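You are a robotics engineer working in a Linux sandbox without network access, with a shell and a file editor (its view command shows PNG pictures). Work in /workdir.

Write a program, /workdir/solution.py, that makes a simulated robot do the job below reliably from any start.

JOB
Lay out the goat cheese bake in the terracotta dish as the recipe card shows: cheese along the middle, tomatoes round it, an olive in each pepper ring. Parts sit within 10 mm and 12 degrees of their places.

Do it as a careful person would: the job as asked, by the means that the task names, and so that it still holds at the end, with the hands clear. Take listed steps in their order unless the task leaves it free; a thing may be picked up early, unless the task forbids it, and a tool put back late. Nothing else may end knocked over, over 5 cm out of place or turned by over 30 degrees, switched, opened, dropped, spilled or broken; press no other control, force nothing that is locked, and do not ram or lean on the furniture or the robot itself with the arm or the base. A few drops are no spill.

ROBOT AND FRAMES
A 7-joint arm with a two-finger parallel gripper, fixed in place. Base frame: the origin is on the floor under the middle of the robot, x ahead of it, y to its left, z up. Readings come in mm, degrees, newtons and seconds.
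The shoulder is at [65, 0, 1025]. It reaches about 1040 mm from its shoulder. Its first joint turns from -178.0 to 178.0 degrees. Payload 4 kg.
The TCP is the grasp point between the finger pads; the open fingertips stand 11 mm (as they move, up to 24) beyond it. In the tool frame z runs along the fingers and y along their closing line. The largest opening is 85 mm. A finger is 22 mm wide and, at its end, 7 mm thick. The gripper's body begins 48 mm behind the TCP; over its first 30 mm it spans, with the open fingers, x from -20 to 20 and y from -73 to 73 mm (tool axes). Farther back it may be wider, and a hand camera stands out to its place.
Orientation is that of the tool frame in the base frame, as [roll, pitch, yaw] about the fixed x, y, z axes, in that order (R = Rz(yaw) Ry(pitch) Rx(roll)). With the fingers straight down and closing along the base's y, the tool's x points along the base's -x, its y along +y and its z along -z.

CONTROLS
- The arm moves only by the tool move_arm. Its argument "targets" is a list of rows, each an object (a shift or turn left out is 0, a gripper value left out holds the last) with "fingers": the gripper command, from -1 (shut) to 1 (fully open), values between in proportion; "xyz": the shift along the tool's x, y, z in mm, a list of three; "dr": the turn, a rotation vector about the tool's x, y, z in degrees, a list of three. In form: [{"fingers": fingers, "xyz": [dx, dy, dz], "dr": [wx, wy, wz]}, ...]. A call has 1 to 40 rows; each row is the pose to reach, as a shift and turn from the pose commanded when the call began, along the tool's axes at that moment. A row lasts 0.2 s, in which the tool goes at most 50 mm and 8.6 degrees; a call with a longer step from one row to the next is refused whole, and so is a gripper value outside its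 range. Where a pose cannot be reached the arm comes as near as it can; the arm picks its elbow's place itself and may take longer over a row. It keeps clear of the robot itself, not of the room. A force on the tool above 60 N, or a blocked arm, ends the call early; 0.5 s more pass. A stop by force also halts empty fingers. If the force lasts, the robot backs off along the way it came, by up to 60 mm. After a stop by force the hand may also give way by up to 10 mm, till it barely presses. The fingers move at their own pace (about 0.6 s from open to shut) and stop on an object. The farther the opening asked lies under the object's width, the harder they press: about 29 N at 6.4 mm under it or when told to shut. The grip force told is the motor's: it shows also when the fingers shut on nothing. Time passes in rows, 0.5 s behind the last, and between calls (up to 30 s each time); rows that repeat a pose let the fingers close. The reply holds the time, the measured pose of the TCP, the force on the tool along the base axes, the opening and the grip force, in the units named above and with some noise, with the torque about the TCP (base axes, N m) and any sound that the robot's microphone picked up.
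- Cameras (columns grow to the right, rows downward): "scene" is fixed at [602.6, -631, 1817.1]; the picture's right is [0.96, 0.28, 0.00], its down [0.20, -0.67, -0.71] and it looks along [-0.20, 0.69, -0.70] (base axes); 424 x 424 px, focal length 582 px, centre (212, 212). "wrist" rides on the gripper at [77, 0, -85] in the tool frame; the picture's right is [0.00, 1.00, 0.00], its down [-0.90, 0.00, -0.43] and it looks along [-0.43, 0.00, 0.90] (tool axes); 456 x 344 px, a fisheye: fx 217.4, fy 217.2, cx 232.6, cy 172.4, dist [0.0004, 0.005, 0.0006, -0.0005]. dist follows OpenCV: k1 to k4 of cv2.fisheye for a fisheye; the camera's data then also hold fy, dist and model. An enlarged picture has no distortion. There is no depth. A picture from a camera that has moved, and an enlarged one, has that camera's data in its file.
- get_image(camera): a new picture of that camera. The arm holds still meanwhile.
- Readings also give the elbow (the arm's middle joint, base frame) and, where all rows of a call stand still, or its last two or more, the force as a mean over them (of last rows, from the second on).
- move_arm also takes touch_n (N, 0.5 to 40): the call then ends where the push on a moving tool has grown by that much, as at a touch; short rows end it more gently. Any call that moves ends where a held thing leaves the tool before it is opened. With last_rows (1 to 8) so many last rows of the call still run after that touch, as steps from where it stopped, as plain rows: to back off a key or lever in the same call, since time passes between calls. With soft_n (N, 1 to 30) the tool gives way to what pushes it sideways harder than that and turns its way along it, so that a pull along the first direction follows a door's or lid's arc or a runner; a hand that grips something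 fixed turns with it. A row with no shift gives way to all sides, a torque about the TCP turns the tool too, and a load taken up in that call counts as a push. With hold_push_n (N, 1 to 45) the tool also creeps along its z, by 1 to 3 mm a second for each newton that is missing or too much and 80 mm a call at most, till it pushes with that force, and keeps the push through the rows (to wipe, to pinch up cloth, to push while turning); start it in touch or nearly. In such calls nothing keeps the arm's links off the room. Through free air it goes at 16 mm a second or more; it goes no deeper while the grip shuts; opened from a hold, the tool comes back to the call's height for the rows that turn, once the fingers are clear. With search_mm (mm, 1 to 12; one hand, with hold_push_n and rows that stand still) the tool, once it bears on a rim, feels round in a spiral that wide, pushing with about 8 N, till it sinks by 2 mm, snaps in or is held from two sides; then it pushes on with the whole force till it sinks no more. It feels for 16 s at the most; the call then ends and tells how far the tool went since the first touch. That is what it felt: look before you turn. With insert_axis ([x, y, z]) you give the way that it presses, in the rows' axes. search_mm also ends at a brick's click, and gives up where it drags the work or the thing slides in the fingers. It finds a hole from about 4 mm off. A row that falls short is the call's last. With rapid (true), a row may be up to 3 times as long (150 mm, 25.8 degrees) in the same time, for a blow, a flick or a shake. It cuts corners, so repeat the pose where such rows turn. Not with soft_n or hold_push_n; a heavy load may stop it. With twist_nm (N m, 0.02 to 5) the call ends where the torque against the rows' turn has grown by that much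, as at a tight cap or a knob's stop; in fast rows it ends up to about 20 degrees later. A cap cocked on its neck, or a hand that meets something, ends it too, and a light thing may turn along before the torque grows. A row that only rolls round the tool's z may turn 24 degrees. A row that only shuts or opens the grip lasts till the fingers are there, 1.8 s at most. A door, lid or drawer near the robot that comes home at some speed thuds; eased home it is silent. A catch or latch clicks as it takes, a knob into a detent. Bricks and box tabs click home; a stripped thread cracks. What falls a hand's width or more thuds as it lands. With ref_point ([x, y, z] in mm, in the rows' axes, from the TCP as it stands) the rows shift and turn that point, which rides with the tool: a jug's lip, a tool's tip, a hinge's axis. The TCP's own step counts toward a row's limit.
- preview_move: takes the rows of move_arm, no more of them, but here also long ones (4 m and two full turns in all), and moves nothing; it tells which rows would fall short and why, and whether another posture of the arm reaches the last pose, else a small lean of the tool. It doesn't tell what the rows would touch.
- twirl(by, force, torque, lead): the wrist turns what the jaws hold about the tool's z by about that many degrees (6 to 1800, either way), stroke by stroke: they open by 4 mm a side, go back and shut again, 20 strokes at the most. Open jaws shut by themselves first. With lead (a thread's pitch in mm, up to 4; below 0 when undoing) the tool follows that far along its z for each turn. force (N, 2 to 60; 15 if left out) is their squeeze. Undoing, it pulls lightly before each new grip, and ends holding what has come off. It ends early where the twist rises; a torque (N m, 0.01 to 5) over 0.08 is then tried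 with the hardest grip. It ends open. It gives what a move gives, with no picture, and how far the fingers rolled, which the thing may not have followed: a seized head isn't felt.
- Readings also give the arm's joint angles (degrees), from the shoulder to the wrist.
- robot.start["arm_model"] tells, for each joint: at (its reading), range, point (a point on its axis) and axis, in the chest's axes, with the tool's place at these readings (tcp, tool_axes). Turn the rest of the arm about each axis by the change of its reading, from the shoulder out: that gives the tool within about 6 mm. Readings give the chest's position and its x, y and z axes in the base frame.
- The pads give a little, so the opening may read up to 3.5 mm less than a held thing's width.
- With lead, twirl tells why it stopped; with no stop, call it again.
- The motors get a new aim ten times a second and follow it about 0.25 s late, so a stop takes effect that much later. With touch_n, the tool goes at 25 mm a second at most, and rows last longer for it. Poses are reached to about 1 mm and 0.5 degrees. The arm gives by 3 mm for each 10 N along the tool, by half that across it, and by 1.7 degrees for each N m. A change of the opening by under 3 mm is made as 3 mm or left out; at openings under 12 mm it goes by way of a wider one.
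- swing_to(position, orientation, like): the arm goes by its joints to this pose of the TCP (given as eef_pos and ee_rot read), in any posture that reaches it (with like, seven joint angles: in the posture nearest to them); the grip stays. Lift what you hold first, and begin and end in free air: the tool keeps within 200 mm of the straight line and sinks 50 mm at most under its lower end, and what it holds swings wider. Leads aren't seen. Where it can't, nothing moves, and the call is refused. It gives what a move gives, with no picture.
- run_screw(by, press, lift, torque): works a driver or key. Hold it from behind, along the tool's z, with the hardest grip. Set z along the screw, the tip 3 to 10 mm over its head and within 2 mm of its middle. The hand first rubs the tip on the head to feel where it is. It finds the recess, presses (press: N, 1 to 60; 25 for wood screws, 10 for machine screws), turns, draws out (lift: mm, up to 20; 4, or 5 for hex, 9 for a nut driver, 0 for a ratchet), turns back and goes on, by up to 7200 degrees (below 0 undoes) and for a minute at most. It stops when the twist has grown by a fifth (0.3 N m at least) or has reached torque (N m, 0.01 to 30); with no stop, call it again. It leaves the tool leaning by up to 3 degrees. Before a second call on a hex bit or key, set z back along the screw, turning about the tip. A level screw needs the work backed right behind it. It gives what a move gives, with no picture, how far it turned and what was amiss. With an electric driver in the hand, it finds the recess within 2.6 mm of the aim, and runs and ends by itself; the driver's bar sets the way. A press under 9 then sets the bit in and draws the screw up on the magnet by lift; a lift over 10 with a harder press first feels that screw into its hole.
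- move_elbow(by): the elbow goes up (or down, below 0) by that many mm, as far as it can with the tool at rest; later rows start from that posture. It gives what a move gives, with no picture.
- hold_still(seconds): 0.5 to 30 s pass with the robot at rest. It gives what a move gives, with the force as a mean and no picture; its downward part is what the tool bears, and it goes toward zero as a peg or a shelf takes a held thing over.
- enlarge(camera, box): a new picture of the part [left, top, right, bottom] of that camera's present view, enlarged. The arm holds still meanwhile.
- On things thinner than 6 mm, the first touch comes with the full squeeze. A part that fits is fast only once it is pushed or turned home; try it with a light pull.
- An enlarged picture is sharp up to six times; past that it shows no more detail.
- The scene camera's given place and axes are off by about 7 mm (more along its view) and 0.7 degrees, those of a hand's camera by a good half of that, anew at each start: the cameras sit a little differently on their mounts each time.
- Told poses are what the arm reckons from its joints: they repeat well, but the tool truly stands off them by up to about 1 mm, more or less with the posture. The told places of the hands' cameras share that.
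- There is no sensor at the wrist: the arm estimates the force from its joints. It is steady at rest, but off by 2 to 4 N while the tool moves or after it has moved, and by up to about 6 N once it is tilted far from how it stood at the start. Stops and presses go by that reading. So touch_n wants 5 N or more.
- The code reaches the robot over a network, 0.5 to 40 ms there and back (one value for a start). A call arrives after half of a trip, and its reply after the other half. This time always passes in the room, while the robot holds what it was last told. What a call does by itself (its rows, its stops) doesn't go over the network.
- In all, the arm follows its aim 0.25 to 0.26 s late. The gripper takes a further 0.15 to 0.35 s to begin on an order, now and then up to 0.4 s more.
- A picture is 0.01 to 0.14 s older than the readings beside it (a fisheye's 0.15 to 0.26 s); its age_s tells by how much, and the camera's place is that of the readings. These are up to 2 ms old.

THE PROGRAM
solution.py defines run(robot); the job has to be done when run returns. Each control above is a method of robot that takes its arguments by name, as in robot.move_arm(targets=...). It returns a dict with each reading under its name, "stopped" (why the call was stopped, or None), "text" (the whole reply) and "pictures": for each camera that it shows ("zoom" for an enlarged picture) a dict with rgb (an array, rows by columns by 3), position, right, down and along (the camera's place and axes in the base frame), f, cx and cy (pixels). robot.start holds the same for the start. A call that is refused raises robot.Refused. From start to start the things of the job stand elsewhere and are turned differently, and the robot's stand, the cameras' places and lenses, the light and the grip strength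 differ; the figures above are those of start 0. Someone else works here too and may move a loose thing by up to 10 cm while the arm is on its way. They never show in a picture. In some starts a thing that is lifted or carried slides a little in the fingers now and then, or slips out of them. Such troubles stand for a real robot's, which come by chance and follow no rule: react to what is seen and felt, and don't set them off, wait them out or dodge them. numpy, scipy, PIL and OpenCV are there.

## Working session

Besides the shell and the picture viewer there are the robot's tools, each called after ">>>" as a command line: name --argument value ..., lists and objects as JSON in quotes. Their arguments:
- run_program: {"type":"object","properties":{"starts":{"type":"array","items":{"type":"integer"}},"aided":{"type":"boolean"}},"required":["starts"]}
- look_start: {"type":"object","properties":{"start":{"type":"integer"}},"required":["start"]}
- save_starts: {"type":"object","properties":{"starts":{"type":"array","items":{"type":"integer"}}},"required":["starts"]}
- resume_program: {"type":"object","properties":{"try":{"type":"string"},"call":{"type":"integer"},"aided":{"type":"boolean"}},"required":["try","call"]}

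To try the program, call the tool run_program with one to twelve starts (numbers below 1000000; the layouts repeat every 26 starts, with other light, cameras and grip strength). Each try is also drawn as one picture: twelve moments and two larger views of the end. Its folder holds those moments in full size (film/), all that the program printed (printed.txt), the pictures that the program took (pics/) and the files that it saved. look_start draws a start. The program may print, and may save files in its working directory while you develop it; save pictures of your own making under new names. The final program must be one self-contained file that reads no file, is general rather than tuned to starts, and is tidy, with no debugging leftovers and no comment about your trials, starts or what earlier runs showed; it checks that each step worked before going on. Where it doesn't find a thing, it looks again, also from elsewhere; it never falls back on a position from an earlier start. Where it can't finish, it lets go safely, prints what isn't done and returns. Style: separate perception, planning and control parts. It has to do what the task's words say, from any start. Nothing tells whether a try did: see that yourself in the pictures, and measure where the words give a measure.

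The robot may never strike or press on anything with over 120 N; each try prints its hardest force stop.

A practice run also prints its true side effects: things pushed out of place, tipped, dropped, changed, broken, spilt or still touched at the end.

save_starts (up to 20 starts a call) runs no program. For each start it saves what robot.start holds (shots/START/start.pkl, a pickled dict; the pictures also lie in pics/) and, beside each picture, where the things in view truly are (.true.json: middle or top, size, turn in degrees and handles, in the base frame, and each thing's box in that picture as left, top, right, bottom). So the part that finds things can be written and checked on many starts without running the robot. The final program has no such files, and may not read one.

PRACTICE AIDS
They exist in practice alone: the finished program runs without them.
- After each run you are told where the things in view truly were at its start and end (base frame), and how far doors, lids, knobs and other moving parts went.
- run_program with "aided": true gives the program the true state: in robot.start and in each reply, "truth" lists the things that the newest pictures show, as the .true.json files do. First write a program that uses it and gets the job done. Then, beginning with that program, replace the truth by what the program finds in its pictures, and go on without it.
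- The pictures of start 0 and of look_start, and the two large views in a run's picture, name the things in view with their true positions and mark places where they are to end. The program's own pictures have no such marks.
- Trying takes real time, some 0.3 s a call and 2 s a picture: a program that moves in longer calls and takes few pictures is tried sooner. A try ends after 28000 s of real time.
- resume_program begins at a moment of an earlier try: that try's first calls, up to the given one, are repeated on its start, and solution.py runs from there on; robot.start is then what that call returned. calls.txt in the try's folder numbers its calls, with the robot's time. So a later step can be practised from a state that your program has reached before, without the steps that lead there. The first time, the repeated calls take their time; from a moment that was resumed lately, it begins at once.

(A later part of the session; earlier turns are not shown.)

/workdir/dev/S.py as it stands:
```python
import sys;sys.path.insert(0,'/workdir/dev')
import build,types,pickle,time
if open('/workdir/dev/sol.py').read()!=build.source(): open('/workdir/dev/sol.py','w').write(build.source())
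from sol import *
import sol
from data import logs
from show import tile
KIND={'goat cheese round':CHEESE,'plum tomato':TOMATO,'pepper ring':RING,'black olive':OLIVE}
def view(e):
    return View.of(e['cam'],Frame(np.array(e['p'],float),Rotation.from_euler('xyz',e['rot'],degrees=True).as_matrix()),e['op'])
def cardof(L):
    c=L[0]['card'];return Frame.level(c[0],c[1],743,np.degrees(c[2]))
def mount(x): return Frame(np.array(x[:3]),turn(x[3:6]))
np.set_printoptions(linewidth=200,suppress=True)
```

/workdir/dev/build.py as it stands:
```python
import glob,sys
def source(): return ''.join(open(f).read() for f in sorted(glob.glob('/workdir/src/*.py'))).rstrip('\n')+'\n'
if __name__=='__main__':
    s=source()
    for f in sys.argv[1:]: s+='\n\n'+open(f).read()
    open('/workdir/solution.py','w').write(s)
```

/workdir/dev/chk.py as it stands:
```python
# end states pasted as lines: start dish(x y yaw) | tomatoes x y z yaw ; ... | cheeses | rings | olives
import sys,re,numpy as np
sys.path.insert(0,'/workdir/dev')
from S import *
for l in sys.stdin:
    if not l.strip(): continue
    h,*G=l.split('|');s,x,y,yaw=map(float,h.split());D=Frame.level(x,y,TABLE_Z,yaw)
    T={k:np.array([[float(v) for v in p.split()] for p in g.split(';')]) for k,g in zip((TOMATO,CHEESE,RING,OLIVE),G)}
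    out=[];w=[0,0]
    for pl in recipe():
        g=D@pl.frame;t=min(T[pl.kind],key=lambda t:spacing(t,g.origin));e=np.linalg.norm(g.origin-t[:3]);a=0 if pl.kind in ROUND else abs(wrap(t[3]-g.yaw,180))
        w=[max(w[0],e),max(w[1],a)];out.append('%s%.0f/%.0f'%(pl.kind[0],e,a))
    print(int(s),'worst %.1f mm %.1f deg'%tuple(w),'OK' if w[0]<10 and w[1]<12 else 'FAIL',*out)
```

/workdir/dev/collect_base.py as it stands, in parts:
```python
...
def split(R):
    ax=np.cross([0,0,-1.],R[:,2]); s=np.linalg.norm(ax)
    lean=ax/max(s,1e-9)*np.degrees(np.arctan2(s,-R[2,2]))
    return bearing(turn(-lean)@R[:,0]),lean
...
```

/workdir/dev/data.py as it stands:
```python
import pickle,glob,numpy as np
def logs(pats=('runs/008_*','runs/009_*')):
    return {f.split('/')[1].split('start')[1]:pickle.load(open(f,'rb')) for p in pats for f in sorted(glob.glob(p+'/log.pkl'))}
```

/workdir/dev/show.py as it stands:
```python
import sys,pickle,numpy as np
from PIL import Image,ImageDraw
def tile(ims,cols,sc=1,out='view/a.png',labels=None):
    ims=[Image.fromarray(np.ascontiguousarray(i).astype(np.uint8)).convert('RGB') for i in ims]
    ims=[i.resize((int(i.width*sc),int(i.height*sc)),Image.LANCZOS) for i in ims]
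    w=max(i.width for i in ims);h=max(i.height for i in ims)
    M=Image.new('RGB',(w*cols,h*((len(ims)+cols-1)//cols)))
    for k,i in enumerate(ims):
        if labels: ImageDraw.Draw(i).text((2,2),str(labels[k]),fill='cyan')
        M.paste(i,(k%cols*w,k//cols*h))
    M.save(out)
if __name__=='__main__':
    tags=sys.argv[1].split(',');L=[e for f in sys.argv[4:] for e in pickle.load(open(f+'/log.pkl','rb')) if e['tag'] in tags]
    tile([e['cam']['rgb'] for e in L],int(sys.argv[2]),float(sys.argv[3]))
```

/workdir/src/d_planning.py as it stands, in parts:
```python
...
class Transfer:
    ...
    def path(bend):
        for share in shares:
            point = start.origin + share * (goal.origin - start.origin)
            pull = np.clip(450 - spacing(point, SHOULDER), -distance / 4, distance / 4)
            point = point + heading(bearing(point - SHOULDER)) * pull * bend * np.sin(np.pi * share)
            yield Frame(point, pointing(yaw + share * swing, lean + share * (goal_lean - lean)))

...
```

```bash
cd /workdir && cat src/f_job.py
```

```text
# ======================================================================================
# The job
# ======================================================================================

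class Cook:
    """Finds the things, then fills the recipe's places one by one, checking each."""
    FAINT_FIT, SURE_FIT = 0.35, 0.45
    GOOD, FAIR, TOLERABLE = (6.5, 7.5), (8.0, 9.0), (10.0, 12.0)  # mm and degrees off a place
    TRIES = 20
    AWKWARD = {CHEESE: 16, TOMATO: 28, RING: 16, OLIVE: 16}  # costs that call for a second grip
    OLIVE_TWIST = 3.0  # an olive is a little skew, and turns back by this as it is handled
    # For each turn of the hand, where the camera stands over the dish to see its rim.
    RIM_VIEWS = {-100: (40, 70, 300), -40: (60, -80, 380), 0: (10, 0, 240),
                 40: (60, 80, 380), 100: (40, -70, 300)}

    def __init__(self, robot):
        self.robot, self.arm = robot, Arm(robot)
        self.camera = Camera(self.arm)
        self.card = self.dish = self.board = self.wood = None
        self.loose = {kind: [] for kind in SIZE}  # parts still to take, as roughly seen
        self.placed = {}  # for each filled place, its part in the dish's frame
        self.vacated = []  # parts as they lay flat before they were taken
        self.shunned = []  # tool poses in which a grip failed
        self.setbacks = []  # points where loose parts gave trouble
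        self.surveys = 0
        self.places = recipe()
        self.tries = dict.fromkeys(self.places, 0)

    def lying_at(self, place):
        return replace(self.placed[place], frame=self.dish @ self.placed[place].frame)

    def note(self, place, part):
        self.placed[place] = replace(part, frame=self.dish.inverse() @ part.frame)

    def around(self, loose=(), without=()):
        """The surroundings, leaving out the parts at some places."""
        placed = tuple(self.lying_at(place) for place in self.placed if place not in without)
        return Surroundings(self.card, self.dish, self.board,
                            placed, tuple(loose), tuple(self.shunned))

    def pile(self, place):
        """The filled ones of this place and those on it, in the order to empty them in."""
        pile = [other for other in self.places if other in self.placed and place in other.stack]
        return sorted(pile, key=lambda other: other.kind == CHEESE)

    def in_dish(self, point):
        return rim_distance(self.dish, point) < 0

    def go(self, pose, opening=WIDE_OPEN):
        """Take the empty hand to a pose."""
        self.arm.rise(min(pose.origin[2], CARRY_Z + 50))
        self.arm.aimed_opening = opening
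        self.arm.travel(pose, self.around())

    def go_to_view(self, eye, target, **how):
        """Take the camera to a viewpoint. Returns the pose for a second view beside it."""
        first, second = plan_view(self.camera.seat, eye, target, self.around(), **how)
        with suppress(Trouble):  # a view is of use even if the arm stops short
            self.go(first)
        return second

    def overview(self, spot):
        spot = spot * [1, 1, 0] + TABLE_Z * UP
        self.go_to_view(spot + 450 * UP, spot, leaned=20)
        return self.camera.look()

    def find(self, views, kind, centre, reach):
        """Parts of a kind that are not yet in their places."""
        taken = [part.centre for part in self.around().placed if part.kind == kind]
        found = find_parts(views, kind, centre, reach, self.card, self.wood, self.dish)
        return [part for part in found
                if all(spacing(part.centre, other) > 0.6 * SIZE[kind][1] + 8 for other in taken)]

    def remember(self, part, score):
        """Put a part on the list of loose ones; the highest score is taken first."""
        self.forget(part)
        self.loose[part.kind].append(replace(part, score=score))

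    def forget(self, part):
        self.loose[part.kind] = [other for other in self.loose[part.kind]
                                 if spacing(other.centre, part.centre) > SIZE[part.kind][1] * 0.8]

    # ---- getting the bearings ----

    def prepare(self):
        self.search_card()
        self.arm.rise(1075)
        self.search_dish()
        self.calibrate()
        self.survey()

    def search_card(self):
        reply = self.robot.start
        for _ in range(3):
            self.card = find_card(View.of(reply["pictures"]["scene"]))
            if self.card:
                return
            reply = self.robot.get_image(camera="scene")
        raise Trouble("the recipe card was not found")

    def search_dish(self):
        """Look for the dish in front of the card, then farther afield."""
        for back, across in ((-250, 0), (-280, 150), (-280, -150), (-380, 0),
                             (-250, 350), (-250, -350)):
            spot = self.card.outer([back, across, 0])
            view = self.overview(spot)
            self.wood = wood_tone(view, self.card) if self.wood is None else self.wood
            dish = find_dish(view, spot, self.card, self.wood)
            if dish:
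                return self.set_dish(dish)
        raise Trouble("the dish was not found")

    def set_dish(self, dish):
        """Of the dish's two ends, +x stays the same one: at first the right or far one."""
        wanted = self.dish.yaw if self.dish else self.card.yaw - 55
        self.dish = Frame.level(*dish.origin, wanted + wrap(dish.yaw - wanted, 180))

    def calibrate(self):
        """Look at the dish's rim from all round, to learn how the camera truly sits."""
        for _ in range(3):
            middle, views = self.dish.origin + (RIM_Z - TABLE_Z) * UP, []
            for turned, eye in self.RIM_VIEWS.items():
                offset = turn(UP * (bearing(middle - SHOULDER) + turned)) @ eye
                self.go_to_view(middle + offset, middle, turned=turned)
                views.append(self.camera.zoom(middle, 200))
            mount, dish, support = measure_mount(views, self.dish)
            if support > self.SURE_FIT:
                self.camera.mount = self.camera.mount @ mount
                return self.set_dish(dish)
            self.search_dish()
        raise Trouble("the dish's rim could not be measured")

    def survey(self):
        """Look over the table for the board and the parts, each time from other places."""
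        middle = self.card.inner(self.dish.origin)[1]
        back, shift = ((-250, 0), (-380, -100), (-130, 100))[self.surveys % 3]
        self.surveys += 1
        views = [self.overview(self.card.outer([back, middle + across + shift, 0]))
                 for across in (330, 0, -220, -440)]
        board = find_board(views, self.dish.origin, self.card, self.wood)
        self.board = measure_board(views, board) if board else self.board
        self.loose = {kind: self.find(views, kind, self.dish.origin, 760) for kind in SIZE}

    # ---- looking closely ----

    def levels(self, part):
        """The heights of the surfaces that a part may rest on where it is."""
        if self.in_dish(part.centre):
            return [SAUCE_Z, CHEESE_TOP_Z]
        floor = TRAY_Z if part.kind == TOMATO else TABLE_Z
        if self.board is None:
            return [floor, BOARD_Z]
        edge = board_distance(self.board, part.centre)
        if edge < -6:
            return [BOARD_Z]
        return [floor, BOARD_Z] if edge < SIZE[part.kind][0] / 2 + 8 else [floor]

    def measure(self, views, guess, place=None):
        """Fit a part. One that is near its place lies level there."""
        if place:
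            home = Part(place.kind, self.dish @ place.frame)
            level = replace(guess, frame=Frame.level(*guess.centre[:2], home.centre[2], 0))
            part = measure_part(views, level, [home.foot], [0])
            if part.score > self.SURE_FIT and spacing(part.centre, home.centre) < 10:
                return part
        low, high = (SAUCE_Z, RIM_Z) if self.in_dish(guess.centre) else (TABLE_Z, BOARD_Z + 6)
        rises = np.arange(low - 3, high + 4, 3) + SIZE[guess.kind][2] / 2 - guess.centre[2]
        return measure_part(views, guess, self.levels(guess), rises)

    def spot(self, view, guess):
        """Find a loose part again in a new view; it may have been moved."""
        near = self.find([view], guess.kind, guess.centre, 150)
        if not near:
            raise Trouble(f"no {guess.kind} lies where one was seen")
        return likeliest(near, guess.centre)

    def inspect(self, guess, attempt, place=None):
        """Measure the part at a place or the loose one near a guess, at each attempt from
        other sides. Returns it and its loose neighbours."""
        distance, radius = VIEW_DISTANCE[guess.kind], SIZE[guess.kind][0] / 2 + 25
        for _ in range(3):
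            aside = self.go_to_view(guess.centre + distance * UP, guess.centre,
                                    turned=(0, 70, -70)[attempt % 3], baseline=0.42 * distance)
            wide = self.camera.look()
            before, guess = guess, guess if place else self.spot(wide, guess)
            if spacing(guess.centre, before.centre) < 15:
                break
        views = [self.camera.zoom(guess.centre, radius)]
        self.go(aside)
        views.append(self.camera.zoom(guess.centre, radius))
        part = self.measure(views, guess, place)
        lenient = attempt > 2
        if part.kind == TOMATO:  # one that has rolled over fits poorly, but its colour tells
            lenient = attempt > 0 and (place or guess.score > SURE_LIKENESS[TOMATO])
        if part.score < (self.FAINT_FIT if lenient else self.SURE_FIT):
            raise Trouble(f"the {guess.kind} could not be made out")
        neighbours = [other for kind in SIZE for other in self.find([wide], kind, part.centre, 130)
                      if other.score > SURE_LIKENESS[kind] and apart(part, other)]
        return part, neighbours

    def setbacks_with(self, part):
        return sum(spacing(point, part.centre) < 25 for point in self.setbacks)

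    def credible(self, part):
        return part.score > SURE_LIKENESS[part.kind] and self.setbacks_with(part) < 4

    def is_stray(self, part):
        return self.credible(part) and self.in_dish(part.centre)

    def locate(self, kind):
        """Measure a loose part of this kind: a stray in the dish if there is one, else the
        likeliest, sparing those that gave trouble."""
        if not any(map(self.credible, self.loose[kind])):
            self.survey()
            self.check_dish()
        if not self.loose[kind]:
            raise Trouble(f"no {kind} was found")
        guess = max(self.loose[kind], key=lambda part: (
            self.is_stray(part), self.credible(part), part.score - self.setbacks_with(part) / 2))
        self.forget(guess)
        try:
            # From the side, something tall may look like a part: see it from high above first.
            doubtful = guess.score < SURE_LIKENESS[kind] + 0.08 and not self.in_dish(guess.centre)
            seen = self.spot(self.overview(guess.centre), guess) if doubtful else guess
            part, neighbours = self.inspect(seen, self.setbacks_with(guess))
        except Trouble:
            self.setbacks.append(guess.centre)
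            raise
        self.forget(part)
        return part, neighbours

    def verify(self, place):
        """Measure the part at a place from near by. If it is not there, it counts as loose."""
        known = self.lying_at(place)
        for attempt in range(2):
            with suppress(Trouble):
                part, neighbours = self.inspect(known, attempt, place)
                self.note(place, part)
                return part, neighbours
        del self.placed[place]
        self.remember(known, 2)
        raise Trouble(f"the {place} is not there")

    def view_dish(self):
        """Measure the dish again, wherever it now stands. Returns a view of all of it and
        two closer ones of its inside."""
        for _ in range(3):
            middle = self.dish.origin + 30 * UP
            aside = self.go_to_view(middle + 270 * UP, middle, leaned=6, baseline=100)
            whole = self.camera.zoom(middle, 200)
            dish, support = measure_dish([whole], self.dish)
            shift = spacing(dish.origin, self.dish.origin)
            if support > self.SURE_FIT and shift < 10:
                if shift > 1.5 or abs(wrap(dish.yaw - self.dish.yaw)) > 1:
                    self.set_dish(dish)
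                first = self.camera.zoom(middle, 120)
                self.go(aside)
                return [whole, first, self.camera.zoom(middle, 120)]
            self.search_dish()
        raise Trouble("the dish could not be made out")

    def follow_up(self, views, place):
        """The part at a place as these views of the whole dish show it. The score 0 means
        that they do not show it well, which calls for a closer look."""
        known = self.lying_at(place)
        part = recheck_part(views, known)
        seen = part.score > self.FAINT_FIT
        unmoved = seen and spacing(part.centre, known.centre) < 2.5
        if place.kind == OLIVE:  # too small to be measured from here
            return known if unmoved else replace(known, score=0)
        if place.kind == CHEESE and len(self.pile(place)) > 1:
            return rested(part, [SAUCE_Z]) if seen else known  # its ring hides most of it
        if unmoved and 0 < 0.8 * known.score < part.score:
            return rested(part, self.levels(part))
        part = self.measure(views, known, place)
        return part if part.score > self.FAINT_FIT else replace(known, score=0)

    def check_dish(self):
        """Check every part that was put in the dish, and look for strays."""
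        views = self.view_dish()
        for place in self.placed:
            self.note(place, self.follow_up(views[1:], place))
        for kind in SIZE:
            for part in self.find(views, kind, self.dish.origin, 180):
                if self.in_dish(part.centre):
                    self.remember(part, 1.5 if part.score > SURE_LIKENESS[kind] else part.score)

    # ---- moving a part ----

    def goals(self, place):
        """The frames in which a part fills this place, each with a cost."""
        frame = self.dish @ place.frame
        if place.kind == OLIVE:  # the fingers do not fit into the ring, so it is let go just above
            over_ring = (self.lying_at(place.on).centre - frame.origin) * [1, 1, 0]
            frame = frame.shifted(over_ring) @ Frame.level(0, 0, 0, self.OLIVE_TWIST)
            return [(frame.shifted(UP * drop), drop / 2) for drop in (0, 3, 5.7, 8, 11)]
        if place.kind == TOMATO:  # a little farther out, a finger has room beside the cheese
            outward = frame.axes[:, 1] * np.sign(place.y)
            return [(frame.shifted(outward * shift) @ Frame.level(0, 0, 0, yaw),
                     shift / 3 + yaw / 6) for yaw in (0, 180) for shift in (0, 1.5, 3)]
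        return [(frame, 0)]

    def loose_beside(self, part):
        return [other for parts in self.loose.values() for other in parts if apart(part, other)]

    def free_spots(self, part):
        """A few points near a part where one lay flat before. The tray is for tomatoes."""
        spots = [other.underside for other in self.vacated
                 if part.kind == TOMATO or other.kind != TOMATO]
        spots = [spot for spot in spots if rim_distance(self.dish, spot) > 40
                 and all(spacing(spot, other.centre) > 60 for other in self.loose_beside(part))
                 and (self.board is None or abs(board_distance(self.board, spot)) > 25)]
        if (part.kind == TOMATO or part.on_edge) and not self.in_dish(part.centre):
            spots.append(part.underside)
        return sorted(spots, key=lambda spot: spacing(spot, part.centre))[:4]

    def pick(self, plan):
        arm, part = self.arm, plan.part
        hover = backed(plan.pick, APPROACH)
        self.go(hover.shifted(UP * max(0, CARRY_Z + 25 - hover.origin[2])), plan.opening)
        arm.slide(hover)
        again = recheck_part([self.camera.zoom(part.centre, SIZE[part.kind][0] / 2 + 22)], part)
        if again.score < 0.3 or spacing(again.centre, part.centre) > 3.5:
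            raise Trouble(f"the {part.kind} has moved")
        if arm.feel_to(plan.pick, 5) > 2.5 or not arm.grip(part.kind, plan.grip.width):
            self.shunned.append(plan.pick)
            raise Trouble(f"the fingers did not get hold of the {part.kind}")

    def carry(self, plan, goal):
        """Lift the held part and bring it above a pose."""
        arm = self.arm

        def above(pose):
            foot = Part(plan.part.kind, pose @ plan.grip.tool.inverse()).foot
            return pose.shifted(UP * max(8, CARRY_Z - foot))

        start = arm.pose
        if arm.slide(start.shifted(UP * 8), 4) or arm.slide(above(start), 20) or not arm.holding:
            raise Trouble(f"the {plan.part.kind} slipped out")
        arm.travel(above(goal), self.around(), step=30)
        if not arm.holding:
            raise Trouble(f"the {plan.part.kind} slipped out")

    def set_down(self, plan, goal):
        if self.arm.feel_to(goal.shifted(UP * 0.3), 4) > 14 and self.arm.holding:
            raise Trouble(f"something is in the way of the {plan.part.kind}")
        self.arm.release()

    def transfer(self, plan):
        self.pick(plan)
        if plan.is_nudge:
            self.arm.slide(self.arm.pose.shifted(UP * 1.5))
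            self.arm.feel_to(plan.put.shifted(UP * 1.5), 2)
        else:
            self.carry(plan, plan.put)
            if self.in_dish(plan.put.origin) and not dish_stands(self.camera.look(), self.dish):
                raise Trouble("the dish has moved")
        self.set_down(plan, plan.put)

    def recover(self, plan):
        """After a setback: lay a part that is still held back where it was and free the
        hand. Returns the part as it should now lie, roughly."""
        arm, part = self.arm, plan.part
        if arm.holding and spacing(arm.pose.origin, plan.pick.origin) > 5:
            with suppress(Trouble):
                self.carry(plan, plan.pick)
        if arm.holding:
            arm.feel_to(arm.pose.shifted(UP * (plan.pick.origin[2] - arm.pose.origin[2])), 4)
        under_hand = arm.pose.outer(plan.grip.tool.inverse().origin)
        arm.release()
        if spacing(under_hand, part.centre) < 40:
            return part
        return replace(part, frame=Frame.level(*under_hand[:2], part.centre[2], 0))

    def lose(self, part, place):
        """Note where a part was left that did not get where it should."""
        home = place and (self.dish @ place.frame).origin
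        if place and part.kind != TOMATO and spacing(part.centre, home) < 22:
            roughly = Frame.level(*part.centre[:2], home[2], part.frame.yaw)
            self.note(place, Part(part.kind, roughly))
        else:
            self.remember(part, 1.5)
            self.setbacks.append(part.centre)

    def carry_out(self, plan, place):
        """Move a part to or from a place, or a stray out of the dish if the place is None."""
        self.placed.pop(place, None)
        if plan.part.frame.tilt < LEVEL and not self.in_dish(plan.part.centre):
            self.vacated.append(plan.part)
        try:
            self.transfer(plan)
        except Trouble:
            self.lose(self.recover(plan), place)
            raise
        if self.in_dish(plan.result.centre):
            self.note(place, plan.result)
        else:
            self.remember(plan.result, 2)

    def park(self, part, neighbours, place=None):
        """Lay a part from the dish, or one that stands on its edge, flat on the table."""
        loose = neighbours + [other for other in self.loose_beside(part) if self.credible(other)
                              and all(apart(other, neighbour) for neighbour in neighbours)]
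        plan = plan_parking(part, self.free_spots(part), self.around(loose, [place]))
        if plan.cost == np.inf:
            self.lose(part, place)
            raise Trouble(f"no room to lay the {part.kind} aside")
        self.carry_out(plan, place)

    def clear(self, place):
        """Empty a place and those on it, to be filled again in their order."""
        for other in self.pile(place):
            self.park(*self.verify(other), other)

    def obstacle(self, part, neighbours, own):
        """The place that is easiest to clear so that the fingers can get at a part, or None."""
        def parking_cost(thing, loose, without):
            around = self.around(loose, [own, *without])
            return plan_parking(thing, self.free_spots(thing), around).cost

        easiest, least = None, np.inf
        for place in self.placed:
            pile = self.pile(place)
            if place == own or np.linalg.norm(self.lying_at(place).centre - part.centre) > 70:
                continue
            effort = 8 * len(pile) + parking_cost(part, neighbours, pile)
            if effort < least:
                effort += parking_cost(self.lying_at(pile[0]), [part, *neighbours], pile[:1])
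            if effort < least:
                easiest, least = place, effort
        return easiest

    def bring(self, part, neighbours, place):
        """Take a part to its place; where that is awkward, to a better spot for a new grip."""
        if part.on_edge:
            return self.park(part, neighbours, place)
        goals, around = self.goals(place), self.around(neighbours, [place])
        plan = plan_placing(part, goals, around)
        if plan.cost > self.AWKWARD[part.kind]:
            detour = plan_detour(part, self.free_spots(part), goals, around)
            plan = detour if detour.cost < plan.cost else plan
        if plan.cost < np.inf:
            return self.carry_out(plan, place)
        if place not in self.placed:
            self.lose(part, place)
        obstacle = self.obstacle(part, neighbours, place)
        if obstacle is None:
            raise Trouble(f"no room or reach to move the {part.kind}")
        self.clear(obstacle)

    def fill(self, place):
        """Take the next step towards having a part lie well in this place."""
        if place in self.placed:
            part, neighbours = self.verify(place)
            if self.settled(place):
                return
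        strays = [kind for kind in SIZE
                  if kind != place.kind and any(map(self.is_stray, self.loose[kind]))]
        if any(other != place for other in self.pile(place)):
            self.clear(place)
        elif place in self.placed:
            self.bring(part, neighbours, place)
        elif strays:
            self.park(*self.locate(strays[0]))
        else:
            self.bring(*self.locate(place.kind), place)
        self.check_dish()

    # ---- the whole job ----

    def within(self, place, limits):
        part = self.placed.get(place)
        return bool(part and part.score > 0 and np.all(np.less(place.error(part.frame), limits)))

    def settled(self, place):
        """A part is set right readily while nothing is in the way, else only if need be."""
        later = self.places[self.places.index(place) + 1:]
        free = place.kind != OLIVE and not any(other in self.placed for other in later)
        return self.within(place, self.GOOD if free and self.tries[place] < 4 else self.FAIR)

    def next_place(self):
        for place in self.places:
            ready = place.on is None or place.on in self.placed
            if ready and not self.settled(place) and self.tries[place] < self.TRIES:
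                return place
        return None

    def look_again(self, place):
        """After a setback: look for the missing part on the table, now and then in its very
        place, where it may have fallen, and see what has become of the dish."""
        if place not in self.placed and self.tries[place] % 2 == 0:
            self.survey()
        if place not in self.placed and self.tries[place] % 5 == 0:
            self.note(place, Part(place.kind, self.dish @ place.frame))
        self.check_dish()

    def work(self):
        self.prepare()
        while place := self.next_place():
            self.tries[place] += 1
            try:
                self.fill(place)
            except Trouble as trouble:
                print(f"Trying again: {trouble}.")
                with suppress(Trouble):
                    self.look_again(place)

    def withdraw(self):
        """Leave the hand empty and well above the table."""
        if self.arm.holding:
            self.arm.feel_to(self.arm.pose.shifted(UP * (BOARD_Z - self.arm.pose.origin[2])), 4)
            self.arm.release()
        self.arm.rise(CARRY_Z + 100)

    def undone(self):
        return [place for place in self.places if not self.within(place, self.TOLERABLE)]


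def run(robot):
    cook = Cook(robot)
    try:
        cook.work()
    except (Trouble, robot.Refused) as trouble:
        print(f"Stopped: {trouble}.")
    cook.withdraw()
    undone = cook.undone()
    print("Not done: " + "; ".join(map(str, undone)) if undone else "The bake is laid out.")
```

```bash
cd /workdir && python3 dev/build.py && python3 - <<'E'
import ast,re,collections
s=open('solution.py').read()
t=ast.parse(s)
print('lines',s.count('\n'),'max',max(map(len,s.split('\n'))))
words=collections.Counter(re.findall(r'[A-Za-z_][A-Za-z_0-9]*',s))
defs=set()
for n in ast.walk(t):
    if isinstance(n,(ast.FunctionDef,ast.ClassDef)): defs.add(n.name)
    if isinstance(n,ast.Name) and isinstance(n.ctx,ast.Store): defs.add(n.id)
    if isinstance(n,ast.Attribute) and isinstance(n.ctx,ast.Store): defs.add(n.attr)
    if isinstance(n,ast.alias): defs.add(n.asname or n.name)
    if isinstance(n,ast.arg): defs.add(n.arg)
print('once:',sorted(d for d in defs if words[d]==1))
# locals stored but never loaded
for f in ast.walk(t):
    if isinstance(f,ast.FunctionDef):
        st={n.id for n in ast.walk(f) if isinstance(n,ast.Name) and isinstance(n.ctx,ast.Store)}|{a.arg for a in f.args.args}
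        ld={n.id for n in ast.walk(f) if isinstance(n,ast.Name) and isinstance(n.ctx,ast.Load)}
        u=st-ld-{'_','self'}
        if u: print(f.name,u)
print([l for l in s.split('\n') if re.search(r'open\(|pickle|truth|trial|start \d|debug',l)])
E
cp solution.py dev/final_v9.py; rm -rf dev/src_v9; cp -r src dev/src_v9
```

```text
lines 1859 max 100
once: ['__matmul__', '__str__']
likely_frames {'row'}
['        def misses(trial):', '            return np.concatenate([edges.misses(draw(trial)[0], aim(view, trial))', '        def draw(trial):', '            pose = posed(trial)', '            return pose.outer(bumped(points, trial[6:])), tangents @ pose.axes.T']
```

>>> run_program --starts '[57,58,59,60,61,62]' --aided false

```text
start 57: the program ran to its end; ended at 708 s after 464 calls; force stops 0; side effects: none; picture: runs/072_start57/film.png
truly, at the start (base frame, mm): terracotta dish middle [317.0, 329.0, 762.0], turned 149.0 degrees; plum tomato middle [48.0, 630.0, 760.0], turned 41.0 degrees; plum tomato middle [104.0, 559.0, 760.0], turned 48.0 degrees; plum tomato middle [115.0, 682.0, 760.0], turned 45.0 degrees; plum tomato middle [170.0, 612.0, 760.0], turned 32.0 degrees; plum tomato middle [181.0, 735.0, 760.0], turned 33.0 degrees; plum tomato middle [237.0, 664.0, 760.0], turned 47.0 degrees; goat cheese round middle [670.0, -44.0, 750.0], turned -177.0 degrees; pepper ring middle [777.0, 152.0, 745.0], turned 94.0 degrees; black olive middle [651.0, 225.0, 748.0], turned 89.0 degrees; goat cheese round middle [531.0, -82.0, 756.0], turned -160.0 degrees; pepper ring middle [428.0, 20.0, 745.0], turned 95.0 degrees; black olive middle [580.0, 76.0, 760.0], turned -23.0 degrees; goat cheese round middle [510.0, 92.0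, 762.0], turned -180.0 degrees; pepper ring middle [651.0, 325.0, 745.0], turned 117.0 degrees; black olive middle [547.0, 38.0, 760.0], turned -27.0 degrees
truly, at the end (base frame, mm): terracotta dish middle [317.0, 329.0, 762.0], turned 149.0 degrees; plum tomato middle [227.0, 324.0, 768.0], turned -49.0 degrees; plum tomato middle [281.0, 414.0, 768.0], turned -15.0 degrees; plum tomato middle [283.0, 278.0, 768.0], turned -32.0 degrees; plum tomato middle [405.0, 334.0, 768.0], turned -49.0 degrees; plum tomato middle [349.0, 385.0, 768.0], turned -31.0 degrees; plum tomato middle [354.0, 248.0, 768.0], turned -15.0 degrees; goat cheese round middle [267.0, 358.0, 761.0], turned -118.0 degrees; pepper ring middle [265.0, 360.0, 776.0], turned 137.0 degrees; black olive middle [368.0, 299.0, 780.0], turned -30.0 degrees; goat cheese round middle [319.0, 331.0, 761.0], turned 173.0 degrees; pepper ring middle [369.0, 298.0, 776.0], turned 78.0 degrees; black olive middle [317.0, 328.0, 780.0], turned -32.0 degrees; goat cheese round middle [368.0, 299.0, 761.0], turned 164.0 degrees; pepper ring middle [317.0, 328.0, 776.0], turned 145.0 degrees; black olive middle [266.0, 360.0, 780.0], turned -32.0 degrees
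The bake is laid out.

start 58: the program ran to its end; ended at 609 s after 436 calls; force stops 0; side effects: none; picture: runs/072_start58/film.png
truly, at the start (base frame, mm): terracotta dish middle [443.0, 419.0, 762.0], turned 56.0 degrees; plum tomato middle [146.0, 624.0, 760.0], turned 45.0 degrees; plum tomato middle [206.0, 557.0, 760.0], turned 52.0 degrees; plum tomato middle [209.0, 681.0, 760.0], turned 49.0 degrees; plum tomato middle [269.0, 614.0, 760.0], turned 36.0 degrees; plum tomato middle [272.0, 738.0, 760.0], turned 38.0 degrees; plum tomato middle [332.0, 672.0, 760.0], turned 51.0 degrees; goat cheese round middle [442.0, 134.0, 750.0], turned 167.0 degrees; pepper ring middle [693.0, 397.0, 745.0], turned 88.0 degrees; black olive middle [704.0, 30.0, 760.0], turned 142.0 degrees; goat cheese round middle [798.0, 220.0, 750.0], turned 98.0 degrees; pepper ring middle [762.0, -19.0, 745.0], turned 167.0 degrees; black olive middle [506.0, 117.0, 760.0], turned -129.0 degrees; goat cheese round middle [654.0, 271.0, 762.0], turned 85.0 degrees; pepper ring middle [683.0, 156.0, 757.0], turned -147.0 degrees; black olive middle [540.0, 244.0, 748.0], turned -86.0 degrees
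truly, at the end (base frame, mm): terracotta dish middle [443.0, 419.0, 762.0], turned 56.0 degrees; plum tomato middle [440.0, 510.0, 768.0], turned 40.0 degrees; plum tomato middle [391.0, 454.0, 768.0], turned 57.0 degrees; plum tomato middle [444.0, 329.0, 768.0], turned 37.0 degrees; plum tomato middle [497.0, 384.0, 768.0], turned 57.0 degrees; plum tomato middle [358.0, 387.0, 768.0], turned 74.0 degrees; plum tomato middle [526.0, 452.0, 768.0], turned 72.0 degrees; goat cheese round middle [443.0, 418.0, 761.0], turned -166.0 degrees; pepper ring middle [409.0, 370.0, 776.0], turned 129.0 degrees; black olive middle [478.0, 467.0, 780.0], turned -123.0 degrees; goat cheese round middle [412.0, 371.0, 761.0], turned 93.0 degrees; pepper ring middle [443.0, 419.0, 776.0], turned -153.0 degrees; black olive middle [409.0, 371.0, 780.0], turned -121.0 degrees; goat cheese round middle [474.0, 466.0, 761.0], turned 97.0 degrees; pepper ring middle [476.0, 469.0, 776.0], turned -137.0 degrees; black olive middle [443.0, 418.0, 780.0], turned -124.0 degrees
Trying again: the fingers did not get hold of the tomato.
The bake is laid out.

start 59: the program ran to its end; ended at 759 s after 518 calls; force stops 0; side effects: none; picture: runs/072_start59/film.png
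truly, at the start (base frame, mm): terracotta dish middle [337.0, 441.0, 762.0], turned -123.0 degrees; plum tomato middle [9.0, 649.0, 760.0], turned 40.0 degrees; plum tomato middle [63.0, 577.0, 760.0], turned 47.0 degrees; plum tomato middle [77.0, 700.0, 760.0], turned 44.0 degrees; plum tomato middle [131.0, 628.0, 760.0], turned 30.0 degrees; plum tomato middle [145.0, 752.0, 760.0], turned 32.0 degrees; plum tomato middle [199.0, 680.0, 760.0], turned 46.0 degrees; goat cheese round middle [430.0, 79.0, 750.0], turned 88.0 degrees; pepper ring middle [467.0, 240.0, 757.0], turned 146.0 degrees; black olive middle [552.0, 25.0, 748.0], turned -32.0 degrees; goat cheese round middle [652.0, 321.0, 756.0], turned 129.0 degrees; pepper ring middle [577.0, 113.0, 757.0], turned 62.0 degrees; black olive middle [670.0, 153.0, 749.0], turned 8.0 degrees; goat cheese round middle [585.0, 409.0, 750.0], turned 14.0 degrees; pepper ring middle [663.0, 236.0, 757.0], turned -154.0 degrees; black olive middle [483.0, 344.0, 748.0], turned -73.0 degrees
truly, at the end (base frame, mm): terracotta dish middle [337.0, 441.0, 762.0], turned -123.0 degrees; plum tomato middle [331.0, 532.0, 768.0], turned 40.0 degrees; plum tomato middle [389.0, 407.0, 768.0], turned 57.0 degrees; plum tomato middle [420.0, 474.0, 768.0], turned 74.0 degrees; plum tomato middle [254.0, 403.0, 768.0], turned 73.0 degrees; plum tomato middle [282.0, 475.0, 768.0], turned 57.0 degrees; plum tomato middle [338.0, 350.0, 768.0], turned 40.0 degrees; goat cheese round middle [366.0, 488.0, 761.0], turned 131.0 degrees; pepper ring middle [369.0, 492.0, 776.0], turned -172.0 degrees; black olive middle [338.0, 441.0, 780.0], turned 57.0 degrees; goat cheese round middle [337.0, 442.0, 761.0], turned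 139.0 degrees; pepper ring middle [337.0, 441.0, 776.0], turned 104.0 degrees; black olive middle [304.0, 390.0, 780.0], turned 57.0 degrees; goat cheese round middle [306.0, 391.0, 761.0], turned 24.0 degrees; pepper ring middle [304.0, 390.0, 776.0], turned -171.0 degrees; black olive middle [371.0, 492.0, 780.0], turned 59.0 degrees
Trying again: stopped on the way: stopped in row 8: the held thing left the tool; the commanded pose is now the measured one.
Trying again: the tomato slipped out.
The bake is laid out.

start 60: the program ran to its end; ended at 679 s after 453 calls; force stops 0; side effects: none; picture: runs/072_start60/film.png
truly, at the start (base frame, mm): terracotta dish middle [360.0, 432.0, 762.0], turned -56.0 degrees; plum tomato middle [-19.0, 614.0, 760.0], turned 40.0 degrees; plum tomato middle [35.0, 543.0, 760.0], turned 47.0 degrees; plum tomato middle [48.0, 666.0, 760.0], turned 44.0 degrees; plum tomato middle [103.0, 594.0, 760.0], turned 31.0 degrees; plum tomato middle [116.0, 717.0, 760.0], turned 33.0 degrees; plum tomato middle [170.0, 646.0, 760.0], turned 46.0 degrees; goat cheese round middle [178.0, 280.0, 750.0], turned -154.0 degrees; pepper ring middle [314.0, 178.0, 745.0], turned -59.0 degrees; black olive middle [591.0, 318.0, 748.0], turned 25.0 degrees; goat cheese round middle [500.0, -62.0, 750.0], turned 121.0 degrees; pepper ring middle [491.0, 182.0, 757.0], turned 90.0 degrees; black olive middle [552.0, 39.0, 760.0], turned 61.0 degrees; goat cheese round middle [646.0, 278.0, 750.0], turned 104.0 degrees; pepper ring middle [392.0, 47.0, 745.0], turned 126.0 degrees; black olive middle [508.0, 109.0, 760.0], turned -69.0 degrees
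truly, at the end (base frame, mm): terracotta dish middle [360.0, 432.0, 762.0], turned -56.0 degrees; plum tomato middle [358.0, 344.0, 768.0], turned -40.0 degrees; plum tomato middle [411.0, 470.0, 768.0], turned -56.0 degrees; plum tomato middle [275.0, 465.0, 768.0], turned -74.0 degrees; plum tomato middle [360.0, 525.0, 768.0], turned -39.0 degrees; plum tomato middle [442.0, 402.0, 768.0], turned -73.0 degrees; plum tomato middle [308.0, 398.0, 768.0], turned -57.0 degrees; goat cheese round middle [360.0, 433.0, 761.0], turned -134.0 degrees; pepper ring middle [360.0, 432.0, 776.0], turned -25.0 degrees; black olive middle [393.0, 383.0, 780.0], turned 125.0 degrees; goat cheese round middle [394.0, 384.0, 761.0], turned -175.0 degrees; pepper ring middle [393.0, 383.0, 776.0], turned 125.0 degrees; black olive middle [325.0, 484.0, 780.0], turned 125.0 degrees; goat cheese round middle [324.0, 480.0, 761.0], turned 139.0 degrees; pepper ring middle [326.0, 482.0, 776.0], turned 175.0 degrees; black olive middle [361.0, 431.0, 780.0], turned 125.0 degrees
Trying again: the fingers did not get hold of the cheese round.
The bake is laid out.

start 61: the program ran to its end; ended at 806 s after 565 calls; force stops 0; side effects: none; picture: runs/072_start61/film.png
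truly, at the start (base frame, mm): terracotta dish middle [356.0, 266.0, 762.0], turned -118.0 degrees; plum tomato middle [94.0, 491.0, 760.0], turned 66.0 degrees; plum tomato middle [174.0, 451.0, 760.0], turned 73.0 degrees; plum tomato middle [131.0, 567.0, 760.0], turned 70.0 degrees; plum tomato middle [212.0, 527.0, 760.0], turned 57.0 degrees; plum tomato middle [170.0, 643.0, 760.0], turned 59.0 degrees; plum tomato middle [250.0, 603.0, 760.0], turned 72.0 degrees; goat cheese round middle [599.0, -139.0, 756.0], turned -54.0 degrees; pepper ring middle [549.0, 174.0, 745.0], turned -122.0 degrees; black olive middle [526.0, 103.0, 748.0], turned 0.0 degrees; goat cheese round middle [818.0, 78.0, 757.0], turned -122.0 degrees; pepper ring middle [600.0, 358.0, 745.0], turned -126.0 degrees; black olive middle [458.0, 105.0, 748.0], turned 80.0 degrees; goat cheese round middle [744.0, 188.0, 750.0], turned -81.0 degrees; pepper ring middle [753.0, -39.0, 753.0], turned 50.0 degrees; black olive middle [535.0, 41.0, 760.0], turned 60.0 degrees
truly, at the end (base frame, mm): terracotta dish middle [356.0, 266.0, 762.0], turned -118.0 degrees; plum tomato middle [411.0, 235.0, 768.0], turned 62.0 degrees; plum tomato middle [366.0, 176.0, 768.0], turned 44.0 degrees; plum tomato middle [274.0, 225.0, 768.0], turned 78.0 degrees; plum tomato middle [436.0, 307.0, 768.0], turned 78.0 degrees; plum tomato middle [345.0, 354.0, 768.0], turned 44.0 degrees; plum tomato middle [300.0, 296.0, 768.0], turned 61.0 degrees; goat cheese round middle [356.0, 265.0, 761.0], turned -9.0 degrees; pepper ring middle [356.0, 265.0, 776.0], turned -76.0 degrees; black olive middle [385.0, 319.0, 780.0], turned 62.0 degrees; goat cheese round middle [384.0, 319.0, 761.0],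 turned -46.0 degrees; pepper ring middle [328.0, 214.0, 776.0], turned 61.0 degrees; black olive middle [354.0, 266.0, 780.0], turned 61.0 degrees; goat cheese round middle [330.0, 211.0, 761.0], turned -64.0 degrees; pepper ring middle [386.0, 318.0, 776.0], turned 111.0 degrees; black olive middle [328.0, 216.0, 780.0], turned 61.0 degrees
Trying again: the fingers did not get hold of the cheese round.
The bake is laid out.

start 62: the program ran to its end; ended at 691 s after 465 calls; force stops 0; side effects: none; picture: runs/072_start62/film.png
truly, at the start (base frame, mm): terracotta dish middle [407.0, 503.0, 762.0], turned -49.0 degrees; plum tomato middle [32.0, 616.0, 760.0], turned 49.0 degrees; plum tomato middle [97.0, 553.0, 760.0], turned 56.0 degrees; plum tomato middle [91.0, 677.0, 760.0], turned 53.0 degrees; plum tomato middle [156.0, 614.0, 760.0], turned 40.0 degrees; plum tomato middle [150.0, 738.0, 760.0], turned 41.0 degrees; plum tomato middle [215.0, 676.0, 760.0], turned 55.0 degrees; goat cheese round middle [252.0, 393.0, 750.0], turned 61.0 degrees; pepper ring middle [726.0, 64.0, 745.0], turned -99.0 degrees; black olive middle [467.0, 127.0, 748.0], turned 71.0 degrees; goat cheese round middle [753.0, 303.0, 750.0], turned 128.0 degrees; pepper ring middle [618.0, 258.0, 757.0], turned 10.0 degrees; black olive middle [747.0, 127.0, 748.0], turned -110.0 degrees; goat cheese round middle [537.0, 279.0, 762.0], turned -59.0 degrees; pepper ring middle [557.0, 55.0, 757.0], turned -46.0 degrees; black olive middle [681.0, 177.0, 760.0], turned -98.0 degrees
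truly, at the end (base frame, mm): terracotta dish middle [408.0, 504.0, 762.0], turned -48.0 degrees; plum tomato middle [320.0, 526.0, 768.0], turned -66.0 degrees; plum tomato middle [493.0, 485.0, 768.0], turned -65.0 degrees; plum tomato middle [417.0, 416.0, 768.0], turned -33.0 degrees; plum tomato middle [453.0, 548.0, 768.0], turned -49.0 degrees; plum tomato middle [360.0, 465.0, 768.0], turned -50.0 degrees; plum tomato middle [398.0, 595.0, 768.0], turned -32.0 degrees; goat cheese round middle [407.0, 504.0, 761.0], turned 89.0 degrees; pepper ring middle [368.0, 550.0, 776.0], turned -42.0 degrees; black olive middle [409.0, 503.0, 780.0], turned 133.0 degrees; goat cheese round middle [370.0, 547.0, 761.0], turned 154.0 degrees; pepper ring middle [407.0, 503.0, 776.0], turned 22.0 degrees; black olive middle [448.0, 460.0, 780.0], turned -48.0 degrees; goat cheese round middle [447.0, 460.0, 761.0], turned -2.0 degrees; pepper ring middle [447.0, 459.0, 776.0], turned -3.0 degrees; black olive middle [370.0, 551.0, 780.0], turned -49.0 degrees
The bake is laid out.
```

```bash
cd /workdir && cat > dev/chk2.py <<'E'
# paste "START <end line as told>" lines; checks the end state against the recipe
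import sys,re,numpy as np
sys.path.insert(0,'/workdir/dev')
from S import *
E
python3 dev/chk.py <<E
57 317 329 149|227 324 768 -49;281 414 768 -15;283 278 768 -32;405 334 768 -49;349 385 768 -31;354 248 768 -15|267 358 761;319 331 761;368 299 761|265 360 776;369 298 776;317 328 776|368 299 780 -30;317 328 780 -32;266 360 780 -32
58 443 419 56|440 510 768 40;391 454 768 57;444 329 768 37;497 384 768 57;358 387 768 74;526 452 768 72|443 418 761;412 371 761;474 466 761|409 370 776;443 419 776;476 469 776|478 467 780 -123;409 371 780 -121;443 418 780 -124
59 337 441 -123|331 532 768 40;389 407 768 57;420 474 768 74;254 403 768 73;282 475 768 57;338 350 768 40|366 488 761;337 442 761;306 391 761|369 492 776;337 441 776;304 390 776|338 441 780 57;304 390 780 57;371 492 780 59
60 360 432 -56|358 344 768 -40;411 470 768 -56;275 465 768 -74;360 525 768 -39;442 402 768 -73;308 398 768 -57|360 433 761;394 384 761;324 480 761|360 432 776;393 383 776;326 482 776|393 383 780 125;325 484 780 125;361 431 780 125
61 356 266 -118|411 235 768 62;366 176 768 44;274 225 768 78;436 307 768 78;345 354 768 44;300 296 768 61|356 265 761;384 319 761;330 211 761|356 265 776;328 214 776;386 318 776|385 319 780 62;354 266 780 61;328 216 780 61
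62 408 504 -48|320 526 768 -66;493 485 768 -65;417 416 768 -33;453 548 768 -49;360 465 768 -50;398 595 768 -32|407 504 761;370 547 761;447 460 761|368 550 776;407 503 776;447 459 776|409 503 780 133;448 460 780 -48;370 551 780 -49
E
ls runs/072_start59; cat runs/072_start59/printed.txt
```

```text
57 worst 3.8 mm 1.5 deg OK c1/0 c3/0 c2/0 t1/0 t1/2 t3/1 t2/2 t3/0 t4/0 p1/0 p1/0 p1/0 o1/1 o1/1 o0/1
58 worst 3.8 mm 3.0 deg OK c3/0 c1/0 c4/0 t2/2 t2/0 t2/1 t0/2 t1/0 t4/1 p1/0 p0/0 p1/0 o2/3 o1/0 o2/1
59 worst 5.0 mm 2.0 deg OK c5/0 c1/0 c2/0 t1/0 t2/0 t1/0 t4/0 t4/0 t4/0 p1/0 p0/0 p1/0 o1/2 o1/0 o1/0
60 worst 3.9 mm 1.5 deg OK c3/0 c1/0 c2/0 t3/0 t3/0 t4/0 t1/2 t2/0 t1/1 p1/0 p0/0 p1/0 o3/1 o1/1 o1/1
61 worst 3.0 mm 1.5 deg OK c0/0 c1/0 c3/0 t0/0 t1/2 t3/0 t1/2 t2/0 t3/1 p2/0 p1/0 p1/0 o1/0 o2/1 o3/1
62 worst 3.2 mm 2.0 deg OK c3/0 c1/0 c1/0 t2/0 t3/0 t3/1 t1/1 t3/2 t3/2 p1/0 p1/0 p1/0 o3/1 o1/1 o1/0
calls.txt
film
film.png
pics
printed.txt
solution.py
Trying again: stopped on the way: stopped in row 8: the held thing left the tool; the commanded pose is now the measured one.
Trying again: the tomato slipped out.
The bake is laid out.
```

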